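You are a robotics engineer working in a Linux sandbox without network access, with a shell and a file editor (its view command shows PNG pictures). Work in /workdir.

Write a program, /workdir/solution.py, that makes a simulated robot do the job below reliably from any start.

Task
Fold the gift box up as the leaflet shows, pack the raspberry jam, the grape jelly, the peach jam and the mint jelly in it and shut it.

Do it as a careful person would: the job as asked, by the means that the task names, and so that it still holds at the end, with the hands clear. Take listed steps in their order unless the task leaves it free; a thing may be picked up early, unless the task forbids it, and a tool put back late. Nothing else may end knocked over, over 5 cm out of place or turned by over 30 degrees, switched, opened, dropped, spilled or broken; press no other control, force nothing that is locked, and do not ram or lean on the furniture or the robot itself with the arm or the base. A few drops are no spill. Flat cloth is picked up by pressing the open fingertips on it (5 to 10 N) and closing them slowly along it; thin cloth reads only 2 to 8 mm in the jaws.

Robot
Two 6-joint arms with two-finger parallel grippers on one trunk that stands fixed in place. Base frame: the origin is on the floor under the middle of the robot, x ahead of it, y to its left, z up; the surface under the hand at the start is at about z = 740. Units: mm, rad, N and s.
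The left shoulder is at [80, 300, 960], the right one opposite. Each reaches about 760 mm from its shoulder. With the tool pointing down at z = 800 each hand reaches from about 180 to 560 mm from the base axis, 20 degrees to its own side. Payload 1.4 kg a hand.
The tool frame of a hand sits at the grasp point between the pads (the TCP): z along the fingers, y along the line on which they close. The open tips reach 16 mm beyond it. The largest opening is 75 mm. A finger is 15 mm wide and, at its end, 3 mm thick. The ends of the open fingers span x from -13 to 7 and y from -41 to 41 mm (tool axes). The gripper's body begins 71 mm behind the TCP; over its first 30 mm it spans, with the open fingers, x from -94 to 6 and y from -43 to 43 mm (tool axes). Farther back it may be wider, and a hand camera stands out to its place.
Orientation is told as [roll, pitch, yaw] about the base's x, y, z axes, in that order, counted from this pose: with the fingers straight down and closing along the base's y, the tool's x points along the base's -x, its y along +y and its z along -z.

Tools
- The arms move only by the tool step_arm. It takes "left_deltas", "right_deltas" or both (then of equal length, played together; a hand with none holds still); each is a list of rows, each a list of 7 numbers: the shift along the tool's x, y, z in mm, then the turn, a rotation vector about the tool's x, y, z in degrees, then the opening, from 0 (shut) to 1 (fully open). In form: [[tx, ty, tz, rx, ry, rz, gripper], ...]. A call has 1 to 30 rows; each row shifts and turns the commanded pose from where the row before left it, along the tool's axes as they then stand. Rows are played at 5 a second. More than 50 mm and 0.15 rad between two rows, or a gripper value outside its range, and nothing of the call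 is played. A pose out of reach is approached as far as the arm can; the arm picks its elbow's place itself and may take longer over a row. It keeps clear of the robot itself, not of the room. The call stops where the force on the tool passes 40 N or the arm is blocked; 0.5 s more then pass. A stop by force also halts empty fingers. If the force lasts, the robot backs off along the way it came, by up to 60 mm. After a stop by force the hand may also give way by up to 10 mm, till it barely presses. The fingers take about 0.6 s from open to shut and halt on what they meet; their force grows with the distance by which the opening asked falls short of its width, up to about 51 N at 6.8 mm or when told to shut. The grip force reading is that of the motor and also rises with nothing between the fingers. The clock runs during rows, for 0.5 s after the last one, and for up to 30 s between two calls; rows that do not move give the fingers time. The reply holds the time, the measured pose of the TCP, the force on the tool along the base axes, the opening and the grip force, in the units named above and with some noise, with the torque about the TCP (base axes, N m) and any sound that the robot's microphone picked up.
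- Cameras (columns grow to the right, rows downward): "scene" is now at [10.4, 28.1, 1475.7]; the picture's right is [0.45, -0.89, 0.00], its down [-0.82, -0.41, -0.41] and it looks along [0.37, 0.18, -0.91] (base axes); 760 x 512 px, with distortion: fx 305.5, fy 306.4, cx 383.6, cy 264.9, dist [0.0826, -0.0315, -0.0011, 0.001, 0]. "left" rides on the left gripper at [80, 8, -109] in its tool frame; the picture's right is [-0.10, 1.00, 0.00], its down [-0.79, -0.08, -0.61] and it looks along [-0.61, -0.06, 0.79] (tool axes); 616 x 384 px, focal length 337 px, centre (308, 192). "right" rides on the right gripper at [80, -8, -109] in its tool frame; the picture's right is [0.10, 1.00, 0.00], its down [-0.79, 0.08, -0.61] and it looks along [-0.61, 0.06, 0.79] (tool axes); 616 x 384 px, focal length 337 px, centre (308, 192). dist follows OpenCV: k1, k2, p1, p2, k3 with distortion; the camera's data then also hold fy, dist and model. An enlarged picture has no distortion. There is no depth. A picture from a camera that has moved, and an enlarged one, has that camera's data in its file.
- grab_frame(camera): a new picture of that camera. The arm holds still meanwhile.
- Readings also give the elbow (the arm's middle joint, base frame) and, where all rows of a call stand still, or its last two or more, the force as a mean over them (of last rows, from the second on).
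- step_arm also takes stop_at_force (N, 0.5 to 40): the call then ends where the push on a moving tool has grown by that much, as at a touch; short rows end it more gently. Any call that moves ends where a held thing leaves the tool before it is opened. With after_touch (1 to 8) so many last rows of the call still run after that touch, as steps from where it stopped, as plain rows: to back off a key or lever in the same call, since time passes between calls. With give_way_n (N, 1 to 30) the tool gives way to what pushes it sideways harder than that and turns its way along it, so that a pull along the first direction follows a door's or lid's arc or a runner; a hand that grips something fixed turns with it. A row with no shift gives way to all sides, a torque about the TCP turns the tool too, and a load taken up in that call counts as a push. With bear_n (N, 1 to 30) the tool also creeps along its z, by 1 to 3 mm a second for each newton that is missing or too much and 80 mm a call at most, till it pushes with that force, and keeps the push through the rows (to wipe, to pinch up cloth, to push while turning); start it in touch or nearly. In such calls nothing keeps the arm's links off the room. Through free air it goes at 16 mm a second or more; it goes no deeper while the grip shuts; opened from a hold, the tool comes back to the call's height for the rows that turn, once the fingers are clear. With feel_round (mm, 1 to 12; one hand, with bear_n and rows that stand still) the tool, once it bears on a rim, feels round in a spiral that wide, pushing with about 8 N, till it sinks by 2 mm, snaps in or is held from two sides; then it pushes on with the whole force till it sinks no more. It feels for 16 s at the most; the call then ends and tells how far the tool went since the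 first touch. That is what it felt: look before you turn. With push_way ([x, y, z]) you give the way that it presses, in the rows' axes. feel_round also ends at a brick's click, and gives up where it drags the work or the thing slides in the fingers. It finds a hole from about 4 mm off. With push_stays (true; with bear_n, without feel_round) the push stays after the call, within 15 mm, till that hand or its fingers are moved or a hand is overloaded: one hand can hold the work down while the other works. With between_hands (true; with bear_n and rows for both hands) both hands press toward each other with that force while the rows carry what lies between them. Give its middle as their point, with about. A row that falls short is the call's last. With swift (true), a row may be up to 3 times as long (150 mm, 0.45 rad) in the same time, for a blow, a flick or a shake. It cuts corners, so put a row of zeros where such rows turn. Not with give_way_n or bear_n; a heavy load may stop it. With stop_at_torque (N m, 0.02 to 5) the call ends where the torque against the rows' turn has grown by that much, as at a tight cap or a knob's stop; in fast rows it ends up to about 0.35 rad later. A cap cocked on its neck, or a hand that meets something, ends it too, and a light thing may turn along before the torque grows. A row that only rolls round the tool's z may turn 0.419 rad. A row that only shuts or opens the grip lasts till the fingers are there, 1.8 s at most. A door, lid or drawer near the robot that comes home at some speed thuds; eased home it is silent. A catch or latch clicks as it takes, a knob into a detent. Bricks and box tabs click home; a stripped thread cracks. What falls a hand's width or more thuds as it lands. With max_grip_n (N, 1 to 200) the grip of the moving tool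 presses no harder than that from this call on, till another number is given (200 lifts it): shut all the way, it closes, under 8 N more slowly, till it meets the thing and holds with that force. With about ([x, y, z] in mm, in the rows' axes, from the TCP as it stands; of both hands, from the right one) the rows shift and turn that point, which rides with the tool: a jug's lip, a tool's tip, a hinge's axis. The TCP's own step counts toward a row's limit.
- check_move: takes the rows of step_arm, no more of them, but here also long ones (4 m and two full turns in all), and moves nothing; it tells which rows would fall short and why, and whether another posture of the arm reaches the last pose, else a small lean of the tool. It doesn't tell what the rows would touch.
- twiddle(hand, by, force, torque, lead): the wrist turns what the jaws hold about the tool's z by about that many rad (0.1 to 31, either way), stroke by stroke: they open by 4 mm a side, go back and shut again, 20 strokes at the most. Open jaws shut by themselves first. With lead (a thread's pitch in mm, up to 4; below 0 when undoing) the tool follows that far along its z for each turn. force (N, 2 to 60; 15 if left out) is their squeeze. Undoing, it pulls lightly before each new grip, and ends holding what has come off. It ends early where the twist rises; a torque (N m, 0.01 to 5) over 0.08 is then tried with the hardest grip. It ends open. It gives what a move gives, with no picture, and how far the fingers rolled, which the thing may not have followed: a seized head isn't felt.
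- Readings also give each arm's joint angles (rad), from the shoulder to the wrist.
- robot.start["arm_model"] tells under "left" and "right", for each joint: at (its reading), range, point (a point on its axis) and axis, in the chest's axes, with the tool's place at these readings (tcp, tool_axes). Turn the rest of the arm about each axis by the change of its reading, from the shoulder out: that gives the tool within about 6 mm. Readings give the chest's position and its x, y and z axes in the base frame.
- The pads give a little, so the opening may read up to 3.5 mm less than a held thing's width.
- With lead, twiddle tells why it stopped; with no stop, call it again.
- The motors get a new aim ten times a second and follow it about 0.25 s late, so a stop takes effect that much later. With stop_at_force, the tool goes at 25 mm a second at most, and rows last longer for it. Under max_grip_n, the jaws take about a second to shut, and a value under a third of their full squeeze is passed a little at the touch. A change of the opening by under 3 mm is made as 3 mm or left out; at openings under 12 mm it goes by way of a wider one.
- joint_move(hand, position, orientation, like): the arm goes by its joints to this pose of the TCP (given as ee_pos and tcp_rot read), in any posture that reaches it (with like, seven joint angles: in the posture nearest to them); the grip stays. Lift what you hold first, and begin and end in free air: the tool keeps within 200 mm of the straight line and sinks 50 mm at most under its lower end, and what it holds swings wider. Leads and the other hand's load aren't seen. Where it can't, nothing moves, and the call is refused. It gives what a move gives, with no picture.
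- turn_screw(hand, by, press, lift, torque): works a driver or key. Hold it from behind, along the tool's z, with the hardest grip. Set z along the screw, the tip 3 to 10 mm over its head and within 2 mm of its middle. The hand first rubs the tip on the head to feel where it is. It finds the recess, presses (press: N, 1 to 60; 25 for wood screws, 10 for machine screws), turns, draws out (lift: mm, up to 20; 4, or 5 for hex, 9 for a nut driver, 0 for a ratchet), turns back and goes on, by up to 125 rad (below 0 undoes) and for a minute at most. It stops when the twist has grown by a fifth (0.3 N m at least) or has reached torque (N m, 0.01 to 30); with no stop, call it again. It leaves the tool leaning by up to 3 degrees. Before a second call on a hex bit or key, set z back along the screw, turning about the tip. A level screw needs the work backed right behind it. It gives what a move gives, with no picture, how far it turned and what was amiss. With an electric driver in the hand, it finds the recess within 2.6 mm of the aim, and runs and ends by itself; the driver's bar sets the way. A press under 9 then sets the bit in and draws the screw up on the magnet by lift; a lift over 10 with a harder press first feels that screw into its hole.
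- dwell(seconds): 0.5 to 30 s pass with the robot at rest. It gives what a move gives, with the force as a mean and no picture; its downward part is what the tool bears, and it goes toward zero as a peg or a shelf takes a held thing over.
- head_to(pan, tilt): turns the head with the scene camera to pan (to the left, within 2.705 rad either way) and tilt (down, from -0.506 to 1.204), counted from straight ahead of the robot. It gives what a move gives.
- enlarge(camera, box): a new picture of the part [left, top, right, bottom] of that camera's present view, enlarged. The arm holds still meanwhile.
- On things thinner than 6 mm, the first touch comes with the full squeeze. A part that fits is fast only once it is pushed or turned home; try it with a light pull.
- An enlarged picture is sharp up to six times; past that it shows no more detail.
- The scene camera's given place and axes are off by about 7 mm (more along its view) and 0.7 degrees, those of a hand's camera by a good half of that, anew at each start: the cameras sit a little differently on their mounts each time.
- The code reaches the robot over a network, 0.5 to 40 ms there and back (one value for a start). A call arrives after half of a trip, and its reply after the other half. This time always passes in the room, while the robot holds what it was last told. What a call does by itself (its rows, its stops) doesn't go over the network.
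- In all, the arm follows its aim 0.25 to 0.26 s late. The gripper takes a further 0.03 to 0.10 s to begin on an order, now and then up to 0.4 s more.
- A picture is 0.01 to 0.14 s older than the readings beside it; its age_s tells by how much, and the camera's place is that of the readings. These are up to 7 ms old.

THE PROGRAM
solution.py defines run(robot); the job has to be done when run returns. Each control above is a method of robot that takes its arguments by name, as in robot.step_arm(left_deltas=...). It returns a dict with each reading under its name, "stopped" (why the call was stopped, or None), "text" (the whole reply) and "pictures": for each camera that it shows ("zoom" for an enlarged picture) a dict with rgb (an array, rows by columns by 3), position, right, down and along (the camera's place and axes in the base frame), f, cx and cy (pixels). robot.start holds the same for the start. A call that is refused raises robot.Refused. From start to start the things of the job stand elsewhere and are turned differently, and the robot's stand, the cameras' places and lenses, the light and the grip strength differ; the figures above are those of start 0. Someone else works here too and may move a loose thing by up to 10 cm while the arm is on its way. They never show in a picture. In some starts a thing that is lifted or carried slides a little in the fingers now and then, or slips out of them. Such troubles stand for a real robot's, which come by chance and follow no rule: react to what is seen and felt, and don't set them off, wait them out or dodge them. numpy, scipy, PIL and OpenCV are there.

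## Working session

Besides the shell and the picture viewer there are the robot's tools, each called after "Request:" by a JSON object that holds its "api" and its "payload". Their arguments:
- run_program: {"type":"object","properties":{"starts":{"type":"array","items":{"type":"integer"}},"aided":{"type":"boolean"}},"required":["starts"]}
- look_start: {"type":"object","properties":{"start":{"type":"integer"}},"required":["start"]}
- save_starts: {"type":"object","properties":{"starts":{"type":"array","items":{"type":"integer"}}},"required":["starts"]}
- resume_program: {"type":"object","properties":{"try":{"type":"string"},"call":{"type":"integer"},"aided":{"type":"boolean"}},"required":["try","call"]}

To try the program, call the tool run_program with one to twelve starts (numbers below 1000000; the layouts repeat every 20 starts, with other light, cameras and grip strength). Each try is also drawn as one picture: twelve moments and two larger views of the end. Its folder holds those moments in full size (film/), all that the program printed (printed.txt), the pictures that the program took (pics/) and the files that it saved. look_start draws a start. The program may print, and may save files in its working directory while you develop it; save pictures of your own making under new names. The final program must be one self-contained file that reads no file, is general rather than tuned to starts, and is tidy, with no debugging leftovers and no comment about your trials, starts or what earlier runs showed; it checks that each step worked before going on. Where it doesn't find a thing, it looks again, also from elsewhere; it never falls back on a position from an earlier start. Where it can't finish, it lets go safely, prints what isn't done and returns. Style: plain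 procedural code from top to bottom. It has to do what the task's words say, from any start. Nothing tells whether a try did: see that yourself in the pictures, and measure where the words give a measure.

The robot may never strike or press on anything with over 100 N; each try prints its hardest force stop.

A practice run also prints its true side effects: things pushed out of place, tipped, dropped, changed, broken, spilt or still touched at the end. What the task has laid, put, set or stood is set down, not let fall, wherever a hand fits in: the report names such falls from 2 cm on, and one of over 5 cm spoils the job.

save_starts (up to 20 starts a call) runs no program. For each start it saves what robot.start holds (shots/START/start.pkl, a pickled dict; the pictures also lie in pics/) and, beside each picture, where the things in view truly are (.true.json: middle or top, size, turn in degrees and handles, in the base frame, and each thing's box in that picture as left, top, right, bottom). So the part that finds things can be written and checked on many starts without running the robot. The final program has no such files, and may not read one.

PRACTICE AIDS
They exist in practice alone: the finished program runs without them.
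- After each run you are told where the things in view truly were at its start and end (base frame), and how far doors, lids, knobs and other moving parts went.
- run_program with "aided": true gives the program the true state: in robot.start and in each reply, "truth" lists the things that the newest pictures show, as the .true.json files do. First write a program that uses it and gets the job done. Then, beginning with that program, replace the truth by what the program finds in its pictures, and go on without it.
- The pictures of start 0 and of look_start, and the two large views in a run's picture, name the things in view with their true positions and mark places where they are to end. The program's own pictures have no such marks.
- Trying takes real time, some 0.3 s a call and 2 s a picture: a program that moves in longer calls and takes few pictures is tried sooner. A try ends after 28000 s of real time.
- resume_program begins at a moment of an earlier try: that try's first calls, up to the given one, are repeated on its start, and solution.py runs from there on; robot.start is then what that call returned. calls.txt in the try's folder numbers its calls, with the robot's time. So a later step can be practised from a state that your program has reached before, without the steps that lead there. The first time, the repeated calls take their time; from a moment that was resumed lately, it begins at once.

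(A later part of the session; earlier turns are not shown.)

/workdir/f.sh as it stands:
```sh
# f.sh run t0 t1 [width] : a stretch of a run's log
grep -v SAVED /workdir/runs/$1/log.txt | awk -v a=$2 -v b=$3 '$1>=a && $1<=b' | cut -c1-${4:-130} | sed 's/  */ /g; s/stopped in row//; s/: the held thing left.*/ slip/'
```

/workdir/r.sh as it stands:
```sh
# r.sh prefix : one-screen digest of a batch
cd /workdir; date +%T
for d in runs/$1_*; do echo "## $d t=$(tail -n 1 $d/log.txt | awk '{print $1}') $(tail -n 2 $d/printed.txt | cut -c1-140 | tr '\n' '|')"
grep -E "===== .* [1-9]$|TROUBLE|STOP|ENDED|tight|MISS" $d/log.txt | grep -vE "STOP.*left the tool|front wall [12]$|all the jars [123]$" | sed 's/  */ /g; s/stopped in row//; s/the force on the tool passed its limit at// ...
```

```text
truly, at the start (base frame, mm): gift box middle [389.0, 67.0, 741.0], turned -74.0 degrees; raspberry jam middle [259.0, 283.0, 761.0], turned -52.0 degrees; gift box inside top [393.0, 68.0, 743.0], turned -74.0 degrees; grape jelly middle [449.0, 300.0, 761.0], turned 99.0 degrees; peach jam middle [538.0, -291.0, 761.0], turned 78.0 degrees; mint jelly middle [446.0, -301.0, 761.0], turned 61.0 degrees; gift box right front ear middle [357.0, -85.0, 741.0], turned to -0.0 degrees (shut 90.0, open 0.0); gift box right wall top middle [441.0, -118.0, 741.0], turned to -0.0 degrees (shut 90.0, open 0.0); gift box right inner wall middle [450.0, -151.0, 741.0], turned to -0.0 degrees (shut 90.0, open 0.0); gift box right outer wall middle [431.0, -83.0, 741.0], turned to -0.0 degrees (shut 90.0, open 0.0); gift box left front ear middle [283.0, 181.0, 741.0], turned to -0.0 degrees (shut 90.0, open 0.0); gift box front wall middle [318.0, 47.0, 741.0], turned to -0.0 degrees (shut 90.0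, open 0.0); gift box left outer wall middle [347.0, 218.0, 741.0], turned to -0.0 degrees (shut 90.0, open 0.0); gift box right back ear middle [496.0, -46.0, 741.0], turned to 0.0 degrees (shut 90.0, open 0.0); gift box left wall top middle [338.0, 252.0, 741.0], turned to -0.0 degrees (shut 90.0, open 0.0); gift box left back ear middle [422.0, 219.0, 741.0], turned to 0.0 degrees (shut 90.0, open 0.0)
truly, at the end (base frame, mm): gift box middle [387.0, 10.0, 741.0], turned -89.0 degrees; gift box left wall top middle [385.0, 130.0, 806.0], turned to 90.9 degrees (shut 90.0, open 0.0); gift box left front ear middle [361.0, 130.0, 772.0], turned to 89.3 degrees (shut 90.0, open 0.0); gift box left outer wall middle [385.0, 134.0, 774.0], turned to 89.6 degrees (shut 90.0, open 0.0); gift box left inner wall middle [385.0, 127.0, 775.0], turned to 88.4 degrees (shut 90.0, open 0.0); gift box left lid wing middle [388.0, 122.0, 782.0], turned to 92.0 degrees (shut 90.0, open 0.0); gift box right wall top middle [388.0, -110.0, 806.0], turned to 93.9 degrees (shut 90.0, open 0.0); gift box right front ear middle [364.0, -110.0, 772.0], turned to 89.3 degrees (shut 90.0, open 0.0); gift box right outer wall middle [388.0, -113.0, 774.0], turned to 89.6 degrees (shut 90.0, open 0.0); gift box right inner wall middle [388.0, -106.0, 774.0], turned to 85.5 degrees (shut 90.0, open 0.0); gift box right lid wing middle [391.0, -100.0, 782.0], turned to 94.1 degrees (shut 90.0, open 0.0)
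truly, parts that move: gift box right front ear turns from 90 (shut) to 0 (open) degrees: -0 at the start, -0 to 145.5 on the way, 89.3 at the end; gift box right wall top turns from 90 (shut) to 0 (open) degrees: -0 at the start, -0 to 99.9 on the way, 93.9 at the end; gift box right inner wall turns from 90 (shut) to 0 (open) degrees: -0 at the start, -0 to 112 on the way, 85.5 at the end; gift box right outer wall turns from 90 (shut) to 0 (open) degrees: -0 at the start, -0 to 90.4 on the way, 89.6 at the end; gift box left front ear turns from 90 (shut) to 0 (open) degrees: -0 at the start, -0 to 150.2 on the way, 89.3 at the end; gift box front wall turns from 90 (shut) to 0 (open) degrees: -0 at the start, -0 to 133.7 on the way, 89.2 at the end; gift box left outer wall turns from 90 (shut) to 0 (open) degrees: -0 at the start, -0 to 90.4 on the way, 89.6 at the end; gift box right back ear turns from 90 (shut) to 0 (open) degrees: 0 at the start, -1.1 to 142.2 on the way, 89.3 at the end
The box is folded, packed and shut.

start 170: the program ran to its end; ended at 849 s after 596 calls; force stops 0; side effects: none; picture: runs/077_start170/film.png
truly, at the start (base frame, mm): gift box middle [286.0, 0.0, 741.0], turned -86.0 degrees; raspberry jam middle [462.0, 243.0, 761.0], turned -42.0 degrees; gift box inside top [290.0, 0.0, 743.0], turned -86.0 degrees; grape jelly middle [546.0, 226.0, 761.0], turned 122.0 degrees; peach jam middle [538.0, -306.0, 761.0], turned -60.0 degrees; mint jelly middle [379.0, -373.0, 761.0], turned -130.0 degrees; gift box right outer wall middle [297.0, -156.0, 741.0], turned to -0.0 degrees (shut 90.0, open 0.0); gift box right back ear middle [367.0, -133.0, 741.0], turned to 0.0 degrees (shut 90.0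, open 0.0); gift box right wall top middle [299.0, -192.0, 741.0], turned to -0.0 degrees (shut 90.0, open 0.0); gift box right front ear middle [223.0, -143.0, 741.0], turned to -0.0 degrees (shut 90.0, open 0.0); gift box right inner wall middle [301.0, -226.0, 741.0], turned to -0.0 degrees (shut 90.0, open 0.0); gift box right lid wing middle [440.0, -125.0, 741.0], turned to 0.0 degrees (shut 90.0, open 0.0); gift box back wall middle [360.0, 5.0, 741.0], turned to -0.0 degrees (shut 90.0, open 0.0); gift box front wall middle [212.0, -5.0, 741.0], turned to -0.0 degrees (shut 90.0, open 0.0); gift box lid middle [432.0, 10.0, 741.0], turned to -0.0 degrees (shut 90.0, open 0.0); gift box tuck flap middle [501.0, 15.0, 741.0], turned to -0.0 degrees (shut 90.0, open 0.0)
truly, at the end (base frame, mm): gift box middle [411.0, 0.0, 741.0], turned -87.0 degrees; gift box left wall top middle [404.0, 120.0, 806.0], turned to 92.1 degrees (shut 90.0, open 0.0); gift box left front ear middle [380.0, 118.0, 772.0], turned to 89.3 degrees (shut 90.0, open 0.0); gift box right wall top middle [417.0, -120.0, 806.0], turned to 91.7 degrees (shut 90.0, open 0.0); gift box right front ear middle [393.0, -121.0, 772.0], turned to 89.3 degrees (shut 90.0, open 0.0); gift box left outer wall middle [404.0, 123.0, 774.0], turned to 89.6 degrees (shut 90.0, open 0.0); gift box left inner wall middle [404.0, 116.0, 775.0], turned to 87.2 degrees (shut 90.0, open 0.0); gift box right outer wall middle [418.0, -123.0, 774.0], turned to 89.6 degrees (shut 90.0, open 0.0); gift box left lid wing middle [408.0, 111.0, 782.0], turned to 93.4 degrees (shut 90.0, open 0.0); gift box right inner wall middle [417.0, -116.0, 775.0], turned to 87.7 degrees (shut 90.0, open 0.0); gift box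 right lid wing middle [420.0, -110.0, 782.0], turned to 93.7 degrees (shut 90.0, open 0.0)
truly, parts that move: gift box right outer wall turns from 90 (shut) to 0 (open) degrees: -0 at the start, -0.2 to 90.4 on the way, 89.6 at the end; gift box right back ear turns from 90 (shut) to 0 (open) degrees: 0 at the start, -1.2 to 142.6 on the way, 89.3 at the end; gift box right wall top turns from 90 (shut) to 0 (open) degrees: -0 at the start, -0 to 99.7 on the way, 91.7 at the end; gift box right front ear turns from 90 (shut) to 0 (open) degrees: -0 at the start, -0 to 141.4 on the way, 89.3 at the end; gift box right inner wall turns from 90 (shut) to 0 (open) degrees: -0 at the start, -0 to 110.3 on the way, 87.7 at the end; gift box right lid wing turns from 90 (shut) to 0 (open) degrees: 0 at the start, 0 to 161.7 on the way, 93.7 at the end; gift box back wall turns from 90 (shut) to 0 (open) degrees: -0 at the start, -0 to 137.2 on the way, 91.2 at the end; gift box front wall turns from 90 (shut) to 0 (open) degrees: -0 at the start, -0 to 107.8 on the way, 89.2 at the end
The box is folded, packed and shut.

start 171: the program ran to its end; ended at 990 s after 674 calls; force stops 1, the hardest at 41 N; side effects: none; picture: runs/077_start171/film.png
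truly, at the start (base frame, mm): gift box middle [297.0, -20.0, 741.0], turned -98.0 degrees; raspberry jam middle [389.0, 228.0, 761.0], turned 102.0 degrees; gift box inside top [301.0, -20.0, 743.0], turned -98.0 degrees; grape jelly middle [523.0, 241.0, 761.0], turned 38.0 degrees; peach jam middle [276.0, -370.0, 761.0], turned -20.0 degrees; mint jelly middle [447.0, -240.0, 761.0], turned -94.0 degrees; gift box right back ear middle [350.0, -166.0, 741.0], turned to 0.0 degrees (shut 90.0, open 0.0); gift box right lid wing middle [423.0, -173.0, 741.0], turned to 0.0 degrees (shut 90.0, open 0.0); gift box right outer wall middle [277.0, -174.0, 741.0], turned to -0.0 degrees (shut 90.0, open 0.0); gift box right wall top middle [272.0, -210.0, 741.0], turned to -0.0 degrees (shut 90.0, open 0.0); gift box right inner wall middle [267.0, -244.0, 741.0], turned to -0.0 degrees (shut 90.0, open 0.0); gift box right front ear middle [207.0, -146.0, 741.0], turned to -0.0 degrees (shut 90.0, open 0.0); gift box back wall middle [371.0, -30.0, 741.0], turned to -0.0 degrees (shut 90.0, open 0.0); gift box left front ear middle [244.0, 127.0, 741.0], turned to -0.0 degrees (shut 90.0, open 0.0); gift box lid middle [443.0, -39.0, 741.0], turned to -0.0 degrees (shut 90.0, open 0.0); gift box front wall middle [224.0, -10.0, 741.0], turned to -0.0 degrees (shut 90.0, open 0.0)
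truly, at the end (base frame, mm): gift box middle [395.0, -2.0, 741.0], turned -88.0 degrees; gift box left wall top middle [391.0, 118.0, 806.0], turned to 93.4 degrees (shut 90.0, open 0.0); gift box right wall top middle [398.0, -122.0, 806.0], turned to 91.5 degrees (shut 90.0, open 0.0); gift box left front ear middle [367.0, 117.0, 772.0], turned to 89.3 degrees (shut 90.0, open 0.0); gift box right front ear middle [374.0, -123.0, 772.0], turned to 89.3 degrees (shut 90.0, open 0.0); gift box left outer wall middle [391.0, 121.0, 774.0], turned to 89.6 degrees (shut 90.0, open 0.0); gift box right outer wall middle [398.0, -126.0, 774.0], turned to 89.6 degrees (shut 90.0, open 0.0); gift box left inner wall middle [391.0, 114.0, 774.0], turned to 85.9 degrees (shut 90.0, open 0.0); gift box left lid wing middle [394.0, 108.0, 782.0], turned to 95.1 degrees (shut 90.0, open 0.0); gift box right inner wall middle [398.0, -118.0, 775.0], turned to 87.9 degrees (shut 90.0, open 0.0); gift box right lid wing middle [400.0, -113.0, 782.0], turned to 93.2 degrees (shut 90.0, open 0.0)
truly, parts that move: gift box right back ear turns from 90 (shut) to 0 (open) degrees: 0 at the start, -1.1 to 143.1 on the way, 89.3 at the end; gift box right lid wing turns from 90 (shut) to 0 (open) degrees: 0 at the start, 0 to 161.6 on the way, 93.2 at the end; gift box right outer wall turns from 90 (shut) to 0 (open) degrees: -0 at the start, -0.2 to 90.4 on the way, 89.6 at the end; gift box right wall top turns from 90 (shut) to 0 (open) degrees: -0 at the start, -0 to 100 on the way, 91.5 at the end; gift box right inner wall turns from 90 (shut) to 0 (open) degrees: -0 at the start, -0 to 110.2 on the way, 87.9 at the end; gift box right front ear turns from 90 (shut) to 0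 (open) degrees: -0 at the start, -0 to 146.3 on the way, 89.3 at the end; gift box back wall turns from 90 (shut) to 0 (open) degrees: -0 at the start, -0 to 138 on the way, 91.2 at the end; gift box left front ear turns from 90 (shut) to 0 (open) degrees: -0 at the start, -0 to 148.9 on the way, 89.3 at the end
The box is folded, packed and shut.

start 173: the program ran to its end; ended at 911 s after 632 calls; force stops 0; side effects: none; picture: runs/077_start173/film.png
truly, at the start (base frame, mm): gift box middle [396.0, 92.0, 741.0], turned -115.0 degrees; raspberry jam middle [596.0, 317.0, 761.0], turned -133.0 degrees; gift box inside top [400.0, 90.0, 743.0], turned -115.0 degrees; grape jelly middle [375.0, 348.0, 761.0], turned 108.0 degrees; peach jam middle [558.0, -246.0, 761.0], turned -161.0 degrees; mint jelly middle [532.0, -163.0, 761.0], turned -124.0 degrees; gift box right wall top middle [315.0, -82.0, 741.0], turned to -0.0 degrees (shut 90.0, open 0.0); gift box right inner wall middle [300.0, -113.0, 741.0], turned to -0.0 degrees (shut 90.0, open 0.0); gift box right outer wall middle [330.0, -49.0, 741.0], turned to -0.0 degrees (shut 90.0, open 0.0); gift box left front ear middle [389.0, 247.0, 741.0], turned to -0.0 degrees (shut 90.0, open 0.0); gift box right back ear middle [403.0, -63.0, 741.0], turned to 0.0 degrees (shut 90.0, open 0.0); gift box front wall middle [329.0, 123.0, 741.0], turned to -0.0 degrees (shut 90.0, open 0.0); gift box right front ear middle [272.0, -2.0, 741.0], turned to -0.0 degrees (shut 90.0, open 0.0); gift box left outer wall middle [462.0, 233.0, 741.0], turned to -0.0 degrees (shut 90.0, open 0.0); gift box left wall top middle [477.0, 266.0, 741.0], turned to -0.0 degrees (shut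 90.0, open 0.0); gift box right lid wing middle [470.0, -92.0, 741.0], turned to 0.0 degrees (shut 90.0, open 0.0)
truly, at the end (base frame, mm): gift box middle [398.0, -4.0, 741.0], turned -91.0 degrees; gift box left wall top middle [401.0, 116.0, 806.0], turned to 91.3 degrees (shut 90.0, open 0.0); gift box left front ear middle [377.0, 116.0, 772.0], turned to 89.3 degrees (shut 90.0, open 0.0); gift box right wall top middle [395.0, -125.0, 807.0], turned to 90.0 degrees (shut 90.0, open 0.0); gift box left outer wall middle [401.0, 119.0, 774.0], turned to 89.6 degrees (shut 90.0, open 0.0); gift box right front ear middle [371.0, -124.0, 772.0], turned to 89.3 degrees (shut 90.0, open 0.0); gift box left inner wall middle [401.0, 112.0, 775.0], turned to 88.1 degrees (shut 90.0, open 0.0); gift box left lid wing middle [404.0, 106.0, 782.0], turned to 93.5 degrees (shut 90.0, open 0.0); gift box right outer wall middle [395.0, -128.0, 774.0], turned to 89.6 degrees (shut 90.0, open 0.0); gift box right inner wall middle [395.0, -121.0, 775.0], turned to 89.4 degrees (shut 90.0, open 0.0); gift box right lid wing middle [398.0, -116.0, 782.0], turned to 92.1 degrees (shut 90.0, open 0.0)
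truly, parts that move: gift box right wall top turns from 90 (shut) to 0 (open) degrees: -0 at the start, -0 to 99.9 on the way, 90 at the end; gift box right inner wall turns from 90 (shut) to 0 (open) degrees: -0 at the start, -0 to 110.2 on the way, 89.4 at the end; gift box right outer wall turns from 90 (shut) to 0 (open) degrees: -0 at the start, -0 to 90.4 on the way, 89.6 at the end; gift box left front ear turns from 90 (shut) to 0 (open) degrees: -0 at the start, -1.3 to 150.5 on the way, 89.3 at the end; gift box right back ear turns from 90 (shut) to 0 (open) degrees: 0 at the start, -1.1 to 142.1 on the way, 89.3 at the end; gift box front wall turns from 90 (shut) to 0 (open) degrees: -0 at the start, -0.1 to 134.4 on the way, 89.2 at the end; gift box right front ear turns from 90 (shut) to 0 (open) degrees: -0 at the start, -1.2 to 146.3 on the way, 89.3 at the end; gift box left outer wall turns from 90 (shut) to 0 (open) degrees: -0 at the start, -0 to 90.4 on the way, 89.6 at the end
The box is folded, packed and shut.

start 176: the program ran to its end; ended at 815 s after 556 calls; force stops 1, the hardest at 40 N; side effects: none; picture: runs/077_start176/film.png
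truly, at the start (base frame, mm): gift box middle [453.0, 206.0, 741.0], turned -115.0 degrees; raspberry jam middle [615.0, 406.0, 761.0], turned 9.0 degrees; gift box inside top [457.0, 204.0, 743.0], turned -115.0 degrees; grape jelly middle [531.0, 527.0, 761.0], turned -154.0 degrees; peach jam middle [518.0, -124.0, 761.0], turned 162.0 degrees; mint jelly middle [434.0, -214.0, 761.0], turned -114.0 degrees; gift box right inner wall middle [356.0, 1.0, 741.0], turned to -0.0 degrees (shut 90.0, open 0.0); gift box right wall top middle [371.0, 32.0, 741.0], turned to -0.0 degrees (shut 90.0, open 0.0); gift box right outer wall middle [386.0, 65.0, 741.0], turned to -0.0 degrees (shut 90.0, open 0.0); gift box right front ear middle [329.0, 112.0, 741.0], turned to -0.0 degrees (shut 90.0, open 0.0); gift box front wall middle [387.0, 237.0, 741.0], turned to -0.0 degrees (shut 90.0, open 0.0); gift box right back ear middle [459.0, 50.0, 741.0], turned to 0.0 degrees (shut 90.0, open 0.0); gift box left front ear middle [447.0, 361.0, 741.0], turned to -0.0 degrees (shut 90.0, open 0.0); gift box right lid wing middle [526.0, 22.0, 741.0], turned to 0.0 degrees (shut 90.0, open 0.0); gift box left outer wall middle [520.0, 347.0, 741.0], turned to -0.0 degrees (shut 90.0, open 0.0); gift box left wall top middle [536.0, 379.0, 741.0], turned to -0.0 degrees (shut 90.0, open 0.0)
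truly, at the end (base frame, mm): gift box middle [397.0, -2.0, 741.0], turned -89.0 degrees; gift box left wall top middle [394.0, 118.0, 806.0], turned to 92.2 degrees (shut 90.0, open 0.0); gift box right wall top middle [400.0, -123.0, 806.0], turned to 91.6 degrees (shut 90.0, open 0.0); gift box left front ear middle [370.0, 117.0, 772.0], turned to 89.3 degrees (shut 90.0, open 0.0); gift box right front ear middle [375.0, -123.0, 772.0], turned to 89.3 degrees (shut 90.0, open 0.0); gift box left outer wall middle [394.0, 121.0, 774.0], turned to 89.6 degrees (shut 90.0, open 0.0); gift box right outer wall middle [400.0, -126.0, 774.0], turned to 89.6 degrees (shut 90.0, open 0.0); gift box left inner wall middle [394.0, 114.0, 775.0], turned to 87.2 degrees (shut 90.0, open 0.0); gift box left lid wing middle [397.0, 108.0, 782.0], turned to 94.8 degrees (shut 90.0, open 0.0); gift box right inner wall middle [399.0, -119.0, 775.0], turned to 87.8 degrees (shut 90.0, open 0.0); gift box right lid wing middle [402.0, -113.0, 782.0], turned to 92.6 degrees (shut 90.0, open 0.0)
truly, parts that move: gift box right inner wall turns from 90 (shut) to 0 (open) degrees: -0 at the start, -0 to 110 on the way, 87.8 at the end; gift box right wall top turns from 90 (shut) to 0 (open) degrees: -0 at the start, -0.2 to 100 on the way, 91.6 at the end; gift box right outer wall turns from 90 (shut) to 0 (open) degrees: -0 at the start, -0.3 to 90.4 on the way, 89.6 at the end; gift box right front ear turns from 90 (shut) to 0 (open) degrees: -0 at the start, -0.3 to 145.2 on the way, 89.3 at the end; gift box front wall turns from 90 (shut) to 0 (open) degrees: -0 at the start, -0 to 131.9 on the way, 89.2 at the end; gift box right back ear turns from 90 (shut) to 0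 (open) degrees: 0 at the start, -1.1 to 138.7 on the way, 89.3 at the end; gift box left front ear turns from 90 (shut) to 0 (open) degrees: -0 at the start, -0.4 to 149.1 on the way, 89.3 at the end; gift box right lid wing turns from 90 (shut) to 0 (open) degrees: 0 at the start, 0 to 161 on the way, 92.6 at the end
The box is folded, packed and shut.

start 177: the program ran to its end; ended at 854 s after 585 calls; force stops 0; side effects: none; picture: runs/077_start177/film.png
truly, at the start (base frame, mm): gift box middle [283.0, 57.0, 741.0], turned -111.0 degrees; raspberry jam middle [447.0, 472.0, 761.0], turned -40.0 degrees; gift box inside top [286.0, 55.0, 743.0], turned -111.0 degrees; grape jelly middle [342.0, 517.0, 761.0], turned 149.0 degrees; peach jam middle [295.0, -252.0, 761.0], turned 63.0 degrees; mint jelly middle [529.0, -60.0, 761.0], turned -118.0 degrees; gift box left front ear middle [266.0, 211.0, 741.0], turned to -0.0 degrees (shut 90.0, open 0.0); gift box left wall top middle [353.0, 235.0, 741.0], turned to -0.0 degrees (shut 90.0, open 0.0); gift box left inner wall middle [365.0, 268.0, 741.0], turned to -0.0 degrees (shut 90.0, open 0.0); gift box left outer wall middle [340.0, 202.0, 741.0], turned to -0.0 degrees (shut 90.0, open 0.0); gift box left back ear middle [400.0, 159.0, 741.0], turned to 0.0 degrees (shut 90.0, open 0.0); gift box front wall middle [214.0, 84.0, 741.0], turned to -0.0 degrees (shut 90.0, open 0.0); gift box right inner wall middle [200.0, -154.0, 741.0], turned to -0.0 degrees (shut 90.0, open 0.0); gift box left lid wing middle [467.0, 130.0, 741.0], turned to 0.0 degrees (shut 90.0, open 0.0); gift box right lid wing middle [368.0, -122.0, 741.0], turned to 0.0 degrees (shut 90.0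, open 0.0); gift box back wall middle [352.0, 30.0, 741.0], turned to -0.0 degrees (shut 90.0, open 0.0)
truly, at the end (base frame, mm): gift box middle [388.0, -4.0, 741.0], turned -89.0 degrees; gift box right wall top middle [390.0, -124.0, 806.0], turned to 93.4 degrees (shut 90.0, open 0.0); gift box right front ear middle [366.0, -124.0, 772.0], turned to 89.3 degrees (shut 90.0, open 0.0); gift box right outer wall middle [390.0, -127.0, 774.0], turned to 89.6 degrees (shut 90.0, open 0.0); gift box right inner wall middle [390.0, -120.0, 774.0], turned to 86.0 degrees (shut 90.0, open 0.0); gift box right lid wing middle [393.0, -115.0, 782.0], turned to 91.6 degrees (shut 90.0, open 0.0); gift box left wall top middle [386.0, 117.0, 806.0], turned to 92.0 degrees (shut 90.0, open 0.0); gift box left front ear middle [362.0, 116.0, 772.0], turned to 89.3 degrees (shut 90.0, open 0.0); gift box left outer wall middle [386.0, 120.0, 774.0], turned to 89.6 degrees (shut 90.0, open 0.0); gift box left inner wall middle [386.0, 113.0, 775.0], turned to 87.3 degrees (shut 90.0, open 0.0); gift box left lid wing middle [389.0, 107.0, 782.0], turned to 94.3 degrees (shut 90.0, open 0.0)
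truly, parts that move: gift box left front ear turns from 90 (shut) to 0 (open) degrees: -0 at the start, -0.9 to 146 on the way, 89.3 at the end; gift box left wall top turns from 90 (shut) to 0 (open) degrees: -0 at the start, -0.3 to 99.8 on the way, 92 at the end; gift box left inner wall turns from 90 (shut) to 0 (open) degrees: -0 at the start, -0 to 109.8 on the way, 87.3 at the end; gift box left outer wall turns from 90 (shut) to 0 (open) degrees: -0 at the start, -0 to 90.4 on the way, 89.6 at the end; gift box left back ear turns from 90 (shut) to 0 (open) degrees: 0 at the start, -4.9 to 142.8 on the way, 89.3 at the end; gift box front wall turns from 90 (shut) to 0 (open) degrees: -0 at the start, -0 to 132.9 on the way, 89.2 at the end; gift box right inner wall turns from 90 (shut) to 0 (open) degrees: -0 at the start, -0 to 109.1 on the way, 86 at the end; gift box left lid wing turns from 90 (shut) to 0 (open) degrees: 0 at the start, 0 to 161.8 on the way, 94.3 at the end
The box is folded, packed and shut.
```

```bash
cd /workdir && sh r.sh 077 110 8; for d in runs/077_*; do grep -E "drag tab|rim tab|lock the" $d/log.txt | grep -v SAVED | sed 's/  */ /g' | awk '{ if ($2=="drag"||$2=="rim") {n++; last=sprintf("%s top%s F%s %s", $2,$9,$13,$15); if($2=="rim") printf "(%d) %s -> %s | ", n-1, prev, $9; prev=last} else n=0 }'; grep LOOK $d/log.txt | tail -1 | grep -oE "(lid|tuck)=[0-9()]*" | tr '\n' ' '; echo; done
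```

```text
04:45:11
## runs/077_start125 t=850.3 The box is folded, packed and shut.|
 42.7 TROUBLE the peach jam isn't where it was
 48.0 again: stand the jars aside 1
 679.4 TROUBLE  5 (right hand): the held thing left the tool; the commanded pose is now the measured one
 685.4 again: pack all the jars 4
## runs/077_start146 t=870.8 The box is folded, packed and shut.|
 124.0 again: slide the blank into reach 1
 211.9 STOP  2 (left hand):  40 N 
 211.9 TROUBLE  2 (left hand):  40 N 
 270.2 again: raise the front wall 3
 403.1 STOP  5 (left hand):  40 N 
 453.7 STOP  5 (right hand):  40 N 
## runs/077_start154 t=890.8 The box is folded, packed and shut.|
 258.5 STOP right hand : row 1 (row 1: the arm would meet the robot's body; short by 5.0 mm and 0.017 rad)
 285.4 STOP  3 (right hand):  41 N 
 285.4 TROUBLE  3 (right hand):  41 N 
 293.1 MISS left
## runs/077_start155 t=863.4 The box is folded, packed and shut.|
 113.2 again: slide the blank into reach 1
## runs/077_start163 t=847.6 The box is folded, packed and shut.|
 106.3 again: slide the blank into reach 1
 784.8 tight way left 1348.9 14
 798.5 tight way left 1910.8 14
## runs/077_start167 t=828.6 The box is folded, packed and shut.|
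## runs/077_start169 t=910.1 The box is folded, packed and shut.|
 126.6 again: slide the blank into reach 1
 281.3 again: raise the front wall 3
## runs/077_start170 t=848.7 The box is folded, packed and shut.|
 14.7 STOP left hand : row 9 (row 9: the arm would meet the robot's body; short by 7.0 mm and 0.052 rad)
 30.0 STOP right hand : row 9 (row 9: the arm would meet the robot's body; short by 5.0 mm and 0.035 rad)
 601.5 TROUBLE the raspberry jam isn't where it was
 676.4 again: pack all the jars 4
## runs/077_start171 t=990.0 The box is folded, packed and shut.|
 123.8 again: slide the blank into reach 1
 224.0 STOP  1 (right hand):  41 N 
 224.0 TROUBLE  1 (right hand):  41 N 
 304.7 again: raise the front wall 3
 839.0 again: bend the left wing 1
## runs/077_start173 t=911.5 The box is folded, packed and shut.|
 42.8 TROUBLE the grape jelly isn't where it was
 48.2 again: stand the jars aside 1
 347.0 again: raise the back wall 1
## runs/077_start176 t=815.0 The box is folded, packed and shut.|
 107.0 again: slide the blank into reach 1
 355.1 STOP  5 (left hand):  40 N 
## runs/077_start177 t=854.5 The box is folded, packed and shut.|
 220.7 again: raise the front wall 3
 712.1 again: bend the left wing 1
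(1) drag top80.3 F-2,0,8 N7 -> 93.4 | (3) drag top80.4 F5,-2,9 N3 -> 92.7 | lid=126(91) tuck=102(88) 
(2) drag top81.0 F4,3,7 N4 -> 93.7 | (3) drag top81.8 F3,-2,6 N4 -> 92.7 | lid=120(91) tuck=102(88) 
(2) drag top81.2 F0,0,12 N9 -> 94.8 | (2) drag top81.6 F0,1,14 N9 -> 93.0 | lid=130(91) tuck=93(88) 
(3) drag top80.9 F4,0,9 N8 -> 91.7 | (2) drag top81.1 F1,-1,8 N6 -> 92.4 | lid=125(91) tuck=105(88) 
(1) drag top80.9 F-1,0,9 N8 -> 93.5 | (1) drag top82.1 F-1,0,3 N3 -> 92.7 | lid=112(91) tuck=93(88) 
(3) drag top80.4 F4,3,7 N1 -> 91.5 | (3) drag top80.4 F4,-1,8 N1 -> 91.1 | lid=126(91) tuck=99(88) 
(4) drag top80.3 F3,0,16 N5 -> 94.2 | (4) drag top80.2 F3,-2,15 N6 -> 91.0 | lid=128(91) tuck=98(88) 
(1) drag top80.5 F-1,1,8 N6 -> 91.8 | (1) drag top81.6 F-1,-1,2 N1 -> 92.2 | lid=126(91) tuck=104(88) 
(1) drag top80.4 F1,1,7 N7 -> 91.6 | (2) drag top81.1 F2,-2,9 N9 -> 93.5 | lid=126(91) tuck=106(88) 
(1) drag top80.3 F-1,0,7 N5 -> 90.1 | (1) drag top81.3 F-1,1,6 N5 -> 91.3 | lid=126(91) tuck=104(88) 
(2) drag top80.3 F0,1,12 N25 -> 91.7 | (2) drag top80.8 F0,-1,14 N10 -> 92.2 | lid=130(91) tuck=94(88) 
(2) drag top81.4 F2,0,7 N6 -> 93.5 | (5) drag top80.5 F5,1,15 N4 -> 92.1 | lid=128(91) tuck=100(88) 
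```

```bash
cd /workdir && sh f.sh 077_start173 318 400 130 | grep -vE "touch|press" | head -40; echo; sh f.sh 077_start177 690 735 130 | grep -E "LOOK|=====|held|wing|f l" | cut -c1-110 | tail -32; echo; sh f.sh 077_start171 825 865 130 | grep -E "LOOK|=====|held|wing"; echo; sh f.sh 077_start163 780 810 130
```

```text
 323.1 f r 161,-72,113 e -1,0,3 F 1,0,0 g0 
 324.3 f r 125,-70,141 e 2,0,1 F 0,0,0 g0 
 325.4 f r 89,-69,159 e 1,1,0 F 2,0,-3 g0 
 326.7 f r 43,-56,167 e 2,0,-1 F -1,0,-1 g0 
 328.0 f r 3,-43,159 e 0,1,-1 F -2,-1,0 g0 
 329.1 f r -31,-30,129 e 2,2,2 F -2,0,0 g0 
 330.2 f r -48,-20,107 e 0,0,-1 F -2,0,2 g0 
 331.1 f r -63,-18,87 e 0,-2,1 F 0,0,1 g0 
 331.9 f r -63,-20,86 e 1,0,1 F 0,-1,-1 g0 
 331.9 over TRUTH ([340.0, 9.0, 742.0], -89.0, 0) 
 347.0 LOOK 352,21,2 true 340,9,1 front=77 back=-0
 347.0 ===== raise the back wall 1
 358.6 grip l -43,49,18 e -2,1,-2 F -1,1,0 g2 BOX 343,9,1 
 361.9 under r 210,-83,3 e -3,1,1 F 0,-4,3 g0 LO=3 LT=2 BOX 342,18,1 
 371.8 f r 201,-84,27 e 3,2,5 F -4,-1,0 g0 back=11 lid=6 
 372.7 f r 196,-81,59 e -1,1,1 F 2,-1,-4 g0 back=20 lid=9 BOX 342,21,4 
 373.9 f r 182,-75,92 e -3,1,2 F 2,-3,-5 g0 back=33 BOX 344,23,5 
 374.8 f r 163,-72,115 e -2,0,0 F 3,-3,-5 g0 back=45 BOX 345,26,7 
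 375.9 f r 128,-70,143 e -1,0,0 F 3,-3,-3 g0 back=62 
 376.9 f r 101,-72,156 e 0,0,-1 F 3,-2,-3 g0 back=73 
 376.9 up TRUTH ([344.0, 27.0, 741.0], -82.0, 0) 
 388.0 f r 164,-72,116 e -4,0,0 F 3,0,-1 g0 
 389.1 f r 128,-71,143 e -1,1,0 F 4,0,-2 g0 LO=3 lid=4 
 390.2 f r 94,-69,158 e -3,1,1 F 4,-3,-1 g0 lid=6 
 391.6 f r 45,-55,169 e 0,-1,-3 F 3,0,-1 g0 LI=2 LT=2 
 392.7 f r 6,-44,159 e -3,2,-1 F 4,0,-1 g0 
 393.9 f r -31,-26,136 e 1,-2,-4 F 0,0,2 g0 LO=0 LT=-0 
 395.1 f r -49,-19,108 e 2,-1,-2 F -1,-1,1 g0 back=131 
 396.0 f r -63,-17,89 e 0,-3,-1 F 2,0,2 g0 back=137 LBE=-3 lid=11 
 396.7 f r -63,-18,88 e 0,-2,-1 F 2,0,1 g0 
 396.7 over TRUTH ([343.0, 28.0, 741.0], -82.0, 0) 

 690.5 wing TRUTH ([393.0, -3.0, 741.0], -90.0, 0) 
 691.5 f l 52,152,108 e -1,1,1 F 3,1,0 g68 
 692.4 f l 38,152,108 e -6,1,1 F 4,-1,0 g75 LW=16 
 693.4 f l 18,147,109 e -2,-2,0 F 4,1,-1 g75 LW=46 
 694.3 f l 0,131,108 e 3,-1,1 F 3,1,-1 g75 LW=75 
 695.2 f l -3,109,109 e 2,1,0 F 1,1,0 g75 LW=102 
 696.3 f l 4,94,109 e -1,-1,0 F 2,1,0 g60 LW=122 
 697.1 f l 5,89,109 e 2,0,0 F -2,0,1 g39 LW=130 
 698.3 f l 13,81,109 e 1,0,0 F -1,1,-2 g30 LW=145 
 699.5 f l 18,77,109 e 1,-1,0 F -3,0,0 g24 LW=154 
 700.3 f l 23,74,109 e 1,0,0 F -3,1,0 g19 LW=161 
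 712.1 LOOK 394,-14,0 true 393,-3,0 lid=-2 LW=78(77) LT=83(92) RT=83(93) RI=97(86) front=90 back=90
 712.1 ===== bend the left wing 1
 719.4 tuck held r 42,-18,185 e 0,-2,-1 F 2,0,12 g2 LW=77 
 723.5 wing TRUTH ([393.0, -3.0, 741.0], -90.0, 0) 
 724.4 f l 52,151,109 e -1,2,0 F 2,0,-1 g68 
 725.3 f l 32,153,108 e 0,0,1 F 2,0,1 g75 
 726.4 f l 16,146,109 e 0,-1,0 F 2,2,0 g75 
 727.3 f l 5,129,110 e -2,1,-1 F 3,1,0 g75 
 728.2 f l -1,110,109 e 1,-1,0 F 1,1,0 g75 LW=101 
 729.1 f l 5,94,109 e -1,0,0 F 2,0,0 g60 LW=124 
 729.9 f l 7,88,109 e -1,1,0 F 1,1,0 g38 LW=133 
 730.6 f l 13,81,109 e 0,0,0 F 0,1,1 g30 LW=146 
 731.3 f l 18,77,108 e 2,-1,1 F -2,1,0 g24 LW=154 
 732.5 f l 25,74,110 e -1,0,-1 F 1,0,1 g20 LW=162 

 839.0 LOOK 414,-2,0 true 400,-5,0 lid=-2 LW=76(75) LT=83(94) LI=97(86) RT=83(92) RI=97(88) front=90 back=90
 839.0 ===== bend the left wing 1
 848.6 tuck held r 41,-16,183 e 0,-4,2 F -1,-1,8 g2 LW=75 
 853.4 wing TRUTH ([400.0, -5.0, 741.0], -90.0, 0) 

 784.8 LOOK 424,1,5 true 417,0,4 tuck=70 LT=83(93) LI=97(87) RT=83(94) front=90 back=90
 784.8 ===== slide the box into reach 0
 784.8 tight way left 1348.9 14
 795.5 grip l -41,30,18 e 0,0,-2 F -3,3,3 g2 BOX 418,0,4 
 798.5 tight way left 1910.8 14
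 803.1 LOOK 419,5,1 true 411,4,1 tuck=58 LT=83(93) LI=97(87) RT=83(94) front=90 back=90
 803.1 ===== shut the lid 0
 808.0 lid TRUTH ([411.0, 4.0, 741.0], -89.0, 0) lid=-1 tuck=64
 809.2 f l -6,9,155 e -3,1,0 F 1,-1,0 g75 lid=1 tuck=82 BOX 411,4,1 
```

```bash
cd /workdir && python3 dev/final.py && grep -nE "\b(log|st|snap|tab|truth|pickle|open\(|VERBOSE|dev)\b" solution.py | grep -vE "np\.log|the tab|its tab" ; grep -n "#" solution.py | grep -v -- "-----" | cut -c1-170; tail -22 solution.py; cp solution.py dev/final_v1.txt
```

```text
unused globals ['_']
undefined []
2104 lines; longest 130 ; over 130: 0
109:# What an arm's calibration holds: joint offsets, sag per N m, shift and lean of its foot, and the
110:# turn and shift of its camera on the mount. First the usual value, then the usual spread.
375:# The left half of the flat blank's outline, from the thumb notch round to the tuck flap.
689:# The colour of the ring on each jar's lid, as a share of its label's white.
1068:# The hand as balls (x, y, z, radius in the tool's frame); a finger's y counts from its pad.
1210:# For each jar in turn: where along the box it is lowered in, and where it is then set down.
1212:# What the blank and the hands need of the table (x from, x to, y from, y to) round the flat and the standing box.
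1655:# The fingertips' way round the back wall's crease: the wall's angle, their lean toward the middle, and their y.
1716:# The fingertips' way round an ear's crease: the ear's angle, lean toward the middle, lean toward the lid, distance off the card.
1749:# The inner fingertip's way over a side wall: x, y, z, lean toward the middle, lean toward the lid, gap. It begins
1750:# either under the flat flap or round one that was rolled before.

def shut_box():
    centre_box()
    achieve("shut the lid", lambda: within("lid", 87, 140) and within("tuck", 78, 130), shut_lid, look_at_lid, 5)


STEPS = [("find the box and the jars", survey), ("make room to work", make_room), ("raise the front and back walls", raise_walls),
         ("turn the ears in", turn_ears_in), ("roll the side walls over", roll_sides), ("pack the jars", pack_jars),
         ("bend the lid's flaps", bend_flaps), ("shut the lid", shut_box)]


def run(robot):
    begin(robot)
    for index, (_, step) in enumerate(STEPS):
        try:
            step()
        except (Trouble, S.robot.Refused) as reason:
            let_go()
            print("Stopped:", reason)
            print("Not done:", "; ".join(name for name, _ in STEPS[index:]))
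            return
    print("The box is folded, packed and shut.")
```

Request:
{"api": "run_program", "payload": {"starts": [200,201,202,203,204,205,206,207,208,209,210,211]}}

```text
start 200: the program ran to its end; ended at 794 s after 517 calls; force stops 1, the hardest at 40 N; side effects: none; picture: runs/078_start200/film.png
truly, at the start (base frame, mm): gift box middle [417.0, 128.0, 741.0], turned -103.0 degrees; raspberry jam middle [622.0, 278.0, 761.0], turned -13.0 degrees; gift box inside top [421.0, 127.0, 743.0], turned -103.0 degrees; grape jelly middle [541.0, 326.0, 761.0], turned 118.0 degrees; peach jam middle [578.0, -81.0, 761.0], turned 57.0 degrees; mint jelly middle [484.0, -122.0, 761.0], turned 97.0 degrees; gift box left front ear middle [377.0, 279.0, 741.0], turned to -0.0 degrees (shut 90.0, open 0.0); gift box left inner wall middle [466.0, 350.0, 741.0], turned to -0.0 degrees (shut 90.0, open 0.0); gift box right inner wall middle [367.0, -93.0, 741.0], turned to -0.0 degrees (shut 90.0, open 0.0); gift box left wall top middle [459.0, 316.0, 741.0], turned to -0.0 degrees (shut 90.0, open 0.0); gift box left outer wall middle [451.0, 281.0, 741.0], turned to -0.0 degrees (shut 90.0, open 0.0); gift box right wall top middle [375.0, -59.0, 741.0], turned to -0.0 degrees (shut 90.0, open 0.0); gift box right outer wall middle [383.0, -24.0, 741.0], turned to -0.0 degrees (shut 90.0, open 0.0)
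truly, at the end (base frame, mm): gift box middle [395.0, -9.0, 741.0], turned -91.0 degrees; gift box right wall top middle [393.0, -129.0, 806.0], turned to 90.9 degrees (shut 90.0, open 0.0); gift box right front ear middle [369.0, -128.0, 772.0], turned to 89.3 degrees (shut 90.0, open 0.0); gift box right outer wall middle [393.0, -132.0, 774.0], turned to 89.6 degrees (shut 90.0, open 0.0); gift box left wall top middle [398.0, 111.0, 806.0], turned to 91.0 degrees (shut 90.0, open 0.0); gift box right inner wall middle [393.0, -125.0, 775.0], turned to 88.5 degrees (shut 90.0, open 0.0); gift box left front ear middle [373.0, 112.0, 772.0], turned to 89.3 degrees (shut 90.0, open 0.0); gift box right lid wing middle [396.0, -120.0, 782.0], turned to 92.5 degrees (shut 90.0, open 0.0); gift box left outer wall middle [398.0, 115.0, 774.0], turned to 89.6 degrees (shut 90.0, open 0.0); gift box left inner wall middle [397.0, 108.0, 775.0], turned to 88.4 degrees (shut 90.0, open 0.0); gift box left lid wing middle [400.0, 102.0, 782.0], turned to 93.5 degrees (shut 90.0, open 0.0)
truly, parts that move: gift box left front ear turns from 90 (shut) to 0 (open) degrees: -0 at the start, -0 to 149.7 on the way, 89.3 at the end; gift box left inner wall turns from 90 (shut) to 0 (open) degrees: -0 at the start, -0 to 109.7 on the way, 88.4 at the end; gift box right inner wall turns from 90 (shut) to 0 (open) degrees: -0 at the start, -0 to 110.3 on the way, 88.5 at the end; gift box left wall top turns from 90 (shut) to 0 (open) degrees: -0 at the start, -0.2 to 99.9 on the way, 91 at the end; gift box left outer wall turns from 90 (shut) to 0 (open) degrees: -0 at the start, -0 to 90.4 on the way, 89.6 at the end; gift box right wall top turns from 90 (shut) to 0 (open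) degrees: -0 at the start, -0 to 100.1 on the way, 90.9 at the end; gift box right outer wall turns from 90 (shut) to 0 (open) degrees: -0 at the start, -0.3 to 90.4 on the way, 89.6 at the end; gift box front wall turns from 90 (shut) to 0 (open) degrees: -0 at the start, -0 to 122.2 on the way, 89.2 at the end
The box is folded, packed and shut.

start 201: the program ran to its end; ended at 900 s after 579 calls; force stops 1, the hardest at 40 N; side effects: none; picture: runs/078_start201/film.png
truly, at the start (base frame, mm): gift box middle [386.0, -7.0, 741.0], turned -81.0 degrees; raspberry jam middle [233.0, 171.0, 761.0], turned -6.0 degrees; gift box inside top [390.0, -6.0, 743.0], turned -81.0 degrees; grape jelly middle [494.0, 248.0, 761.0], turned -177.0 degrees; peach jam middle [329.0, -286.0, 761.0], turned -62.0 degrees; mint jelly middle [290.0, -199.0, 761.0], turned -125.0 degrees; gift box right front ear middle [335.0, -154.0, 741.0], turned to -0.0 degrees (shut 90.0, open 0.0); gift box right outer wall middle [409.0, -161.0, 741.0], turned to -0.0 degrees (shut 90.0, open 0.0); gift box right wall top middle [415.0, -197.0, 741.0], turned to -0.0 degrees (shut 90.0, open 0.0); gift box right inner wall middle [420.0, -231.0, 741.0], turned to -0.0 degrees (shut 90.0, open 0.0); gift box right back ear middle [478.0, -133.0, 741.0], turned to 0.0 degrees (shut 90.0, open 0.0); gift box front wall middle [313.0, -18.0, 741.0], turned to -0.0 degrees (shut 90.0, open 0.0); gift box left front ear middle [294.0, 118.0, 741.0], turned to -0.0 degrees (shut 90.0, open 0.0); gift box left outer wall middle [363.0, 147.0, 741.0], turned to -0.0 degrees (shut 90.0, open 0.0); gift box right lid wing middle [549.0, -119.0, 741.0], turned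 to 0.0 degrees (shut 90.0, open 0.0); gift box back wall middle [459.0, 4.0, 741.0], turned to -0.0 degrees (shut 90.0, open 0.0)
truly, at the end (base frame, mm): gift box middle [393.0, 6.0, 741.0], turned -91.0 degrees; gift box left wall top middle [395.0, 126.0, 806.0], turned to 90.7 degrees (shut 90.0, open 0.0); gift box left front ear middle [371.0, 127.0, 772.0], turned to 89.3 degrees (shut 90.0, open 0.0); gift box left outer wall middle [395.0, 130.0, 774.0], turned to 89.6 degrees (shut 90.0, open 0.0); gift box left inner wall middle [395.0, 122.0, 775.0], turned to 88.6 degrees (shut 90.0, open 0.0); gift box left lid wing middle [398.0, 117.0, 782.0], turned to 92.9 degrees (shut 90.0, open 0.0); gift box right wall top middle [391.0, -114.0, 806.0], turned to 92.8 degrees (shut 90.0, open 0.0); gift box right front ear middle [366.0, -114.0, 772.0], turned to 89.3 degrees (shut 90.0, open 0.0); gift box right outer wall middle [390.0, -117.0, 774.0], turned to 89.6 degrees (shut 90.0, open 0.0); gift box right inner wall middle [391.0, -110.0, 775.0], turned to 86.5 degrees (shut 90.0, open 0.0); gift box right lid wing middle [394.0, -104.0, 782.0], turned to 94.0 degrees (shut 90.0, open 0.0)
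truly, parts that move: gift box right front ear turns from 90 (shut) to 0 (open) degrees: -0 at the start, -0 to 145.5 on the way, 89.3 at the end; gift box right outer wall turns from 90 (shut) to 0 (open) degrees: -0 at the start, -0.4 to 90.4 on the way, 89.6 at the end; gift box right wall top turns from 90 (shut) to 0 (open) degrees: -0 at the start, -0 to 100 on the way, 92.8 at the end; gift box right inner wall turns from 90 (shut) to 0 (open) degrees: -0 at the start, -0 to 110.8 on the way, 86.5 at the end; gift box right back ear turns from 90 (shut) to 0 (open) degrees: 0 at the start, -1.1 to 142.4 on the way, 89.3 at the end; gift box front wall turns from 90 (shut) to 0 (open) degrees: -0 at the start, -0 to 130.8 on the way, 89.2 at the end; gift box left front ear turns from 90 (shut) to 0 (open) degrees: -0 at the start, -0 to 147.4 on the way, 89.3 at the end; gift box left outer wall turns from 90 (shut) to 0 (open) degrees: -0 at the start, -0 to 90.4 on the way, 89.6 at the end
The box is folded, packed and shut.

start 202: the program ran to its end; ended at 779 s after 517 calls; force stops 0; side effects: none; picture: runs/078_start202/film.png
truly, at the start (base frame, mm): gift box middle [384.0, -2.0, 741.0], turned -88.0 degrees; raspberry jam middle [479.0, 220.0, 761.0], turned -178.0 degrees; gift box inside top [388.0, -2.0, 743.0], turned -88.0 degrees; grape jelly middle [597.0, 288.0, 761.0], turned 22.0 degrees; peach jam middle [460.0, -335.0, 761.0], turned -1.0 degrees; mint jelly middle [593.0, -352.0, 761.0], turned -43.0 degrees; gift box right outer wall middle [388.0, -158.0, 741.0], turned to -0.0 degrees (shut 90.0, open 0.0); gift box right wall top middle [389.0, -194.0, 741.0], turned to -0.0 degrees (shut 90.0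, open 0.0); gift box right front ear middle [316.0, -142.0, 741.0], turned to -0.0 degrees (shut 90.0, open 0.0); gift box right inner wall middle [390.0, -229.0, 741.0], turned to -0.0 degrees (shut 90.0, open 0.0); gift box right back ear middle [460.0, -138.0, 741.0], turned to 0.0 degrees (shut 90.0, open 0.0); gift box front wall middle [310.0, -4.0, 741.0], turned to -0.0 degrees (shut 90.0, open 0.0); gift box right lid wing middle [532.0, -133.0, 741.0], turned to 0.0 degrees (shut 90.0, open 0.0); gift box back wall middle [458.0, 0.0, 741.0], turned to -0.0 degrees (shut 90.0, open 0.0); gift box lid middle [530.0, 2.0, 741.0], turned to -0.0 degrees (shut 90.0, open 0.0); gift box left inner wall middle [377.0, 224.0, 741.0], turned to -0.0 degrees (shut 90.0, open 0.0)
truly, at the end (base frame, mm): gift box middle [400.0, -1.0, 741.0], turned -91.0 degrees; gift box left wall top middle [402.0, 119.0, 806.0], turned to 92.6 degrees (shut 90.0, open 0.0); gift box right wall top middle [398.0, -121.0, 806.0], turned to 92.8 degrees (shut 90.0, open 0.0); gift box left front ear middle [378.0, 120.0, 772.0], turned to 89.3 degrees (shut 90.0, open 0.0); gift box right front ear middle [374.0, -120.0, 772.0], turned to 89.3 degrees (shut 90.0, open 0.0); gift box left outer wall middle [402.0, 123.0, 774.0], turned to 89.6 degrees (shut 90.0, open 0.0); gift box right outer wall middle [398.0, -124.0, 774.0], turned to 89.6 degrees (shut 90.0, open 0.0); gift box left inner wall middle [402.0, 116.0, 775.0], turned to 86.7 degrees (shut 90.0, open 0.0); gift box right inner wall middle [398.0, -117.0, 775.0], turned to 86.6 degrees (shut 90.0, open 0.0); gift box left lid wing middle [405.0, 110.0, 782.0], turned to 93.6 degrees (shut 90.0, open 0.0); gift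 box right lid wing middle [401.0, -112.0, 782.0], turned to 92.3 degrees (shut 90.0, open 0.0)
truly, parts that move: gift box right outer wall turns from 90 (shut) to 0 (open) degrees: -0 at the start, -0.4 to 90.4 on the way, 89.6 at the end; gift box right wall top turns from 90 (shut) to 0 (open) degrees: -0 at the start, -0 to 98.3 on the way, 92.8 at the end; gift box right front ear turns from 90 (shut) to 0 (open) degrees: -0 at the start, -0 to 144.7 on the way, 89.3 at the end; gift box right inner wall turns from 90 (shut) to 0 (open) degrees: -0 at the start, -0 to 111 on the way, 86.6 at the end; gift box right back ear turns from 90 (shut) to 0 (open) degrees: 0 at the start, -1.1 to 142.7 on the way, 89.3 at the end; gift box front wall turns from 90 (shut) to 0 (open) degrees: -0 at the start, -0 to 131.1 on the way, 89.2 at the end; gift box right lid wing turns from 90 (shut) to 0 (open) degrees: 0 at the start, 0 to 161.4 on the way, 92.3 at the end; gift box back wall turns from 90 (shut) to 0 (open) degrees: -0 at the start, -0 to 137.6 on the way, 91.2 at the end
The box is folded, packed and shut.

start 203: the program ran to its end; ended at 820 s after 540 calls; force stops 0; side effects: none; picture: runs/078_start203/film.png
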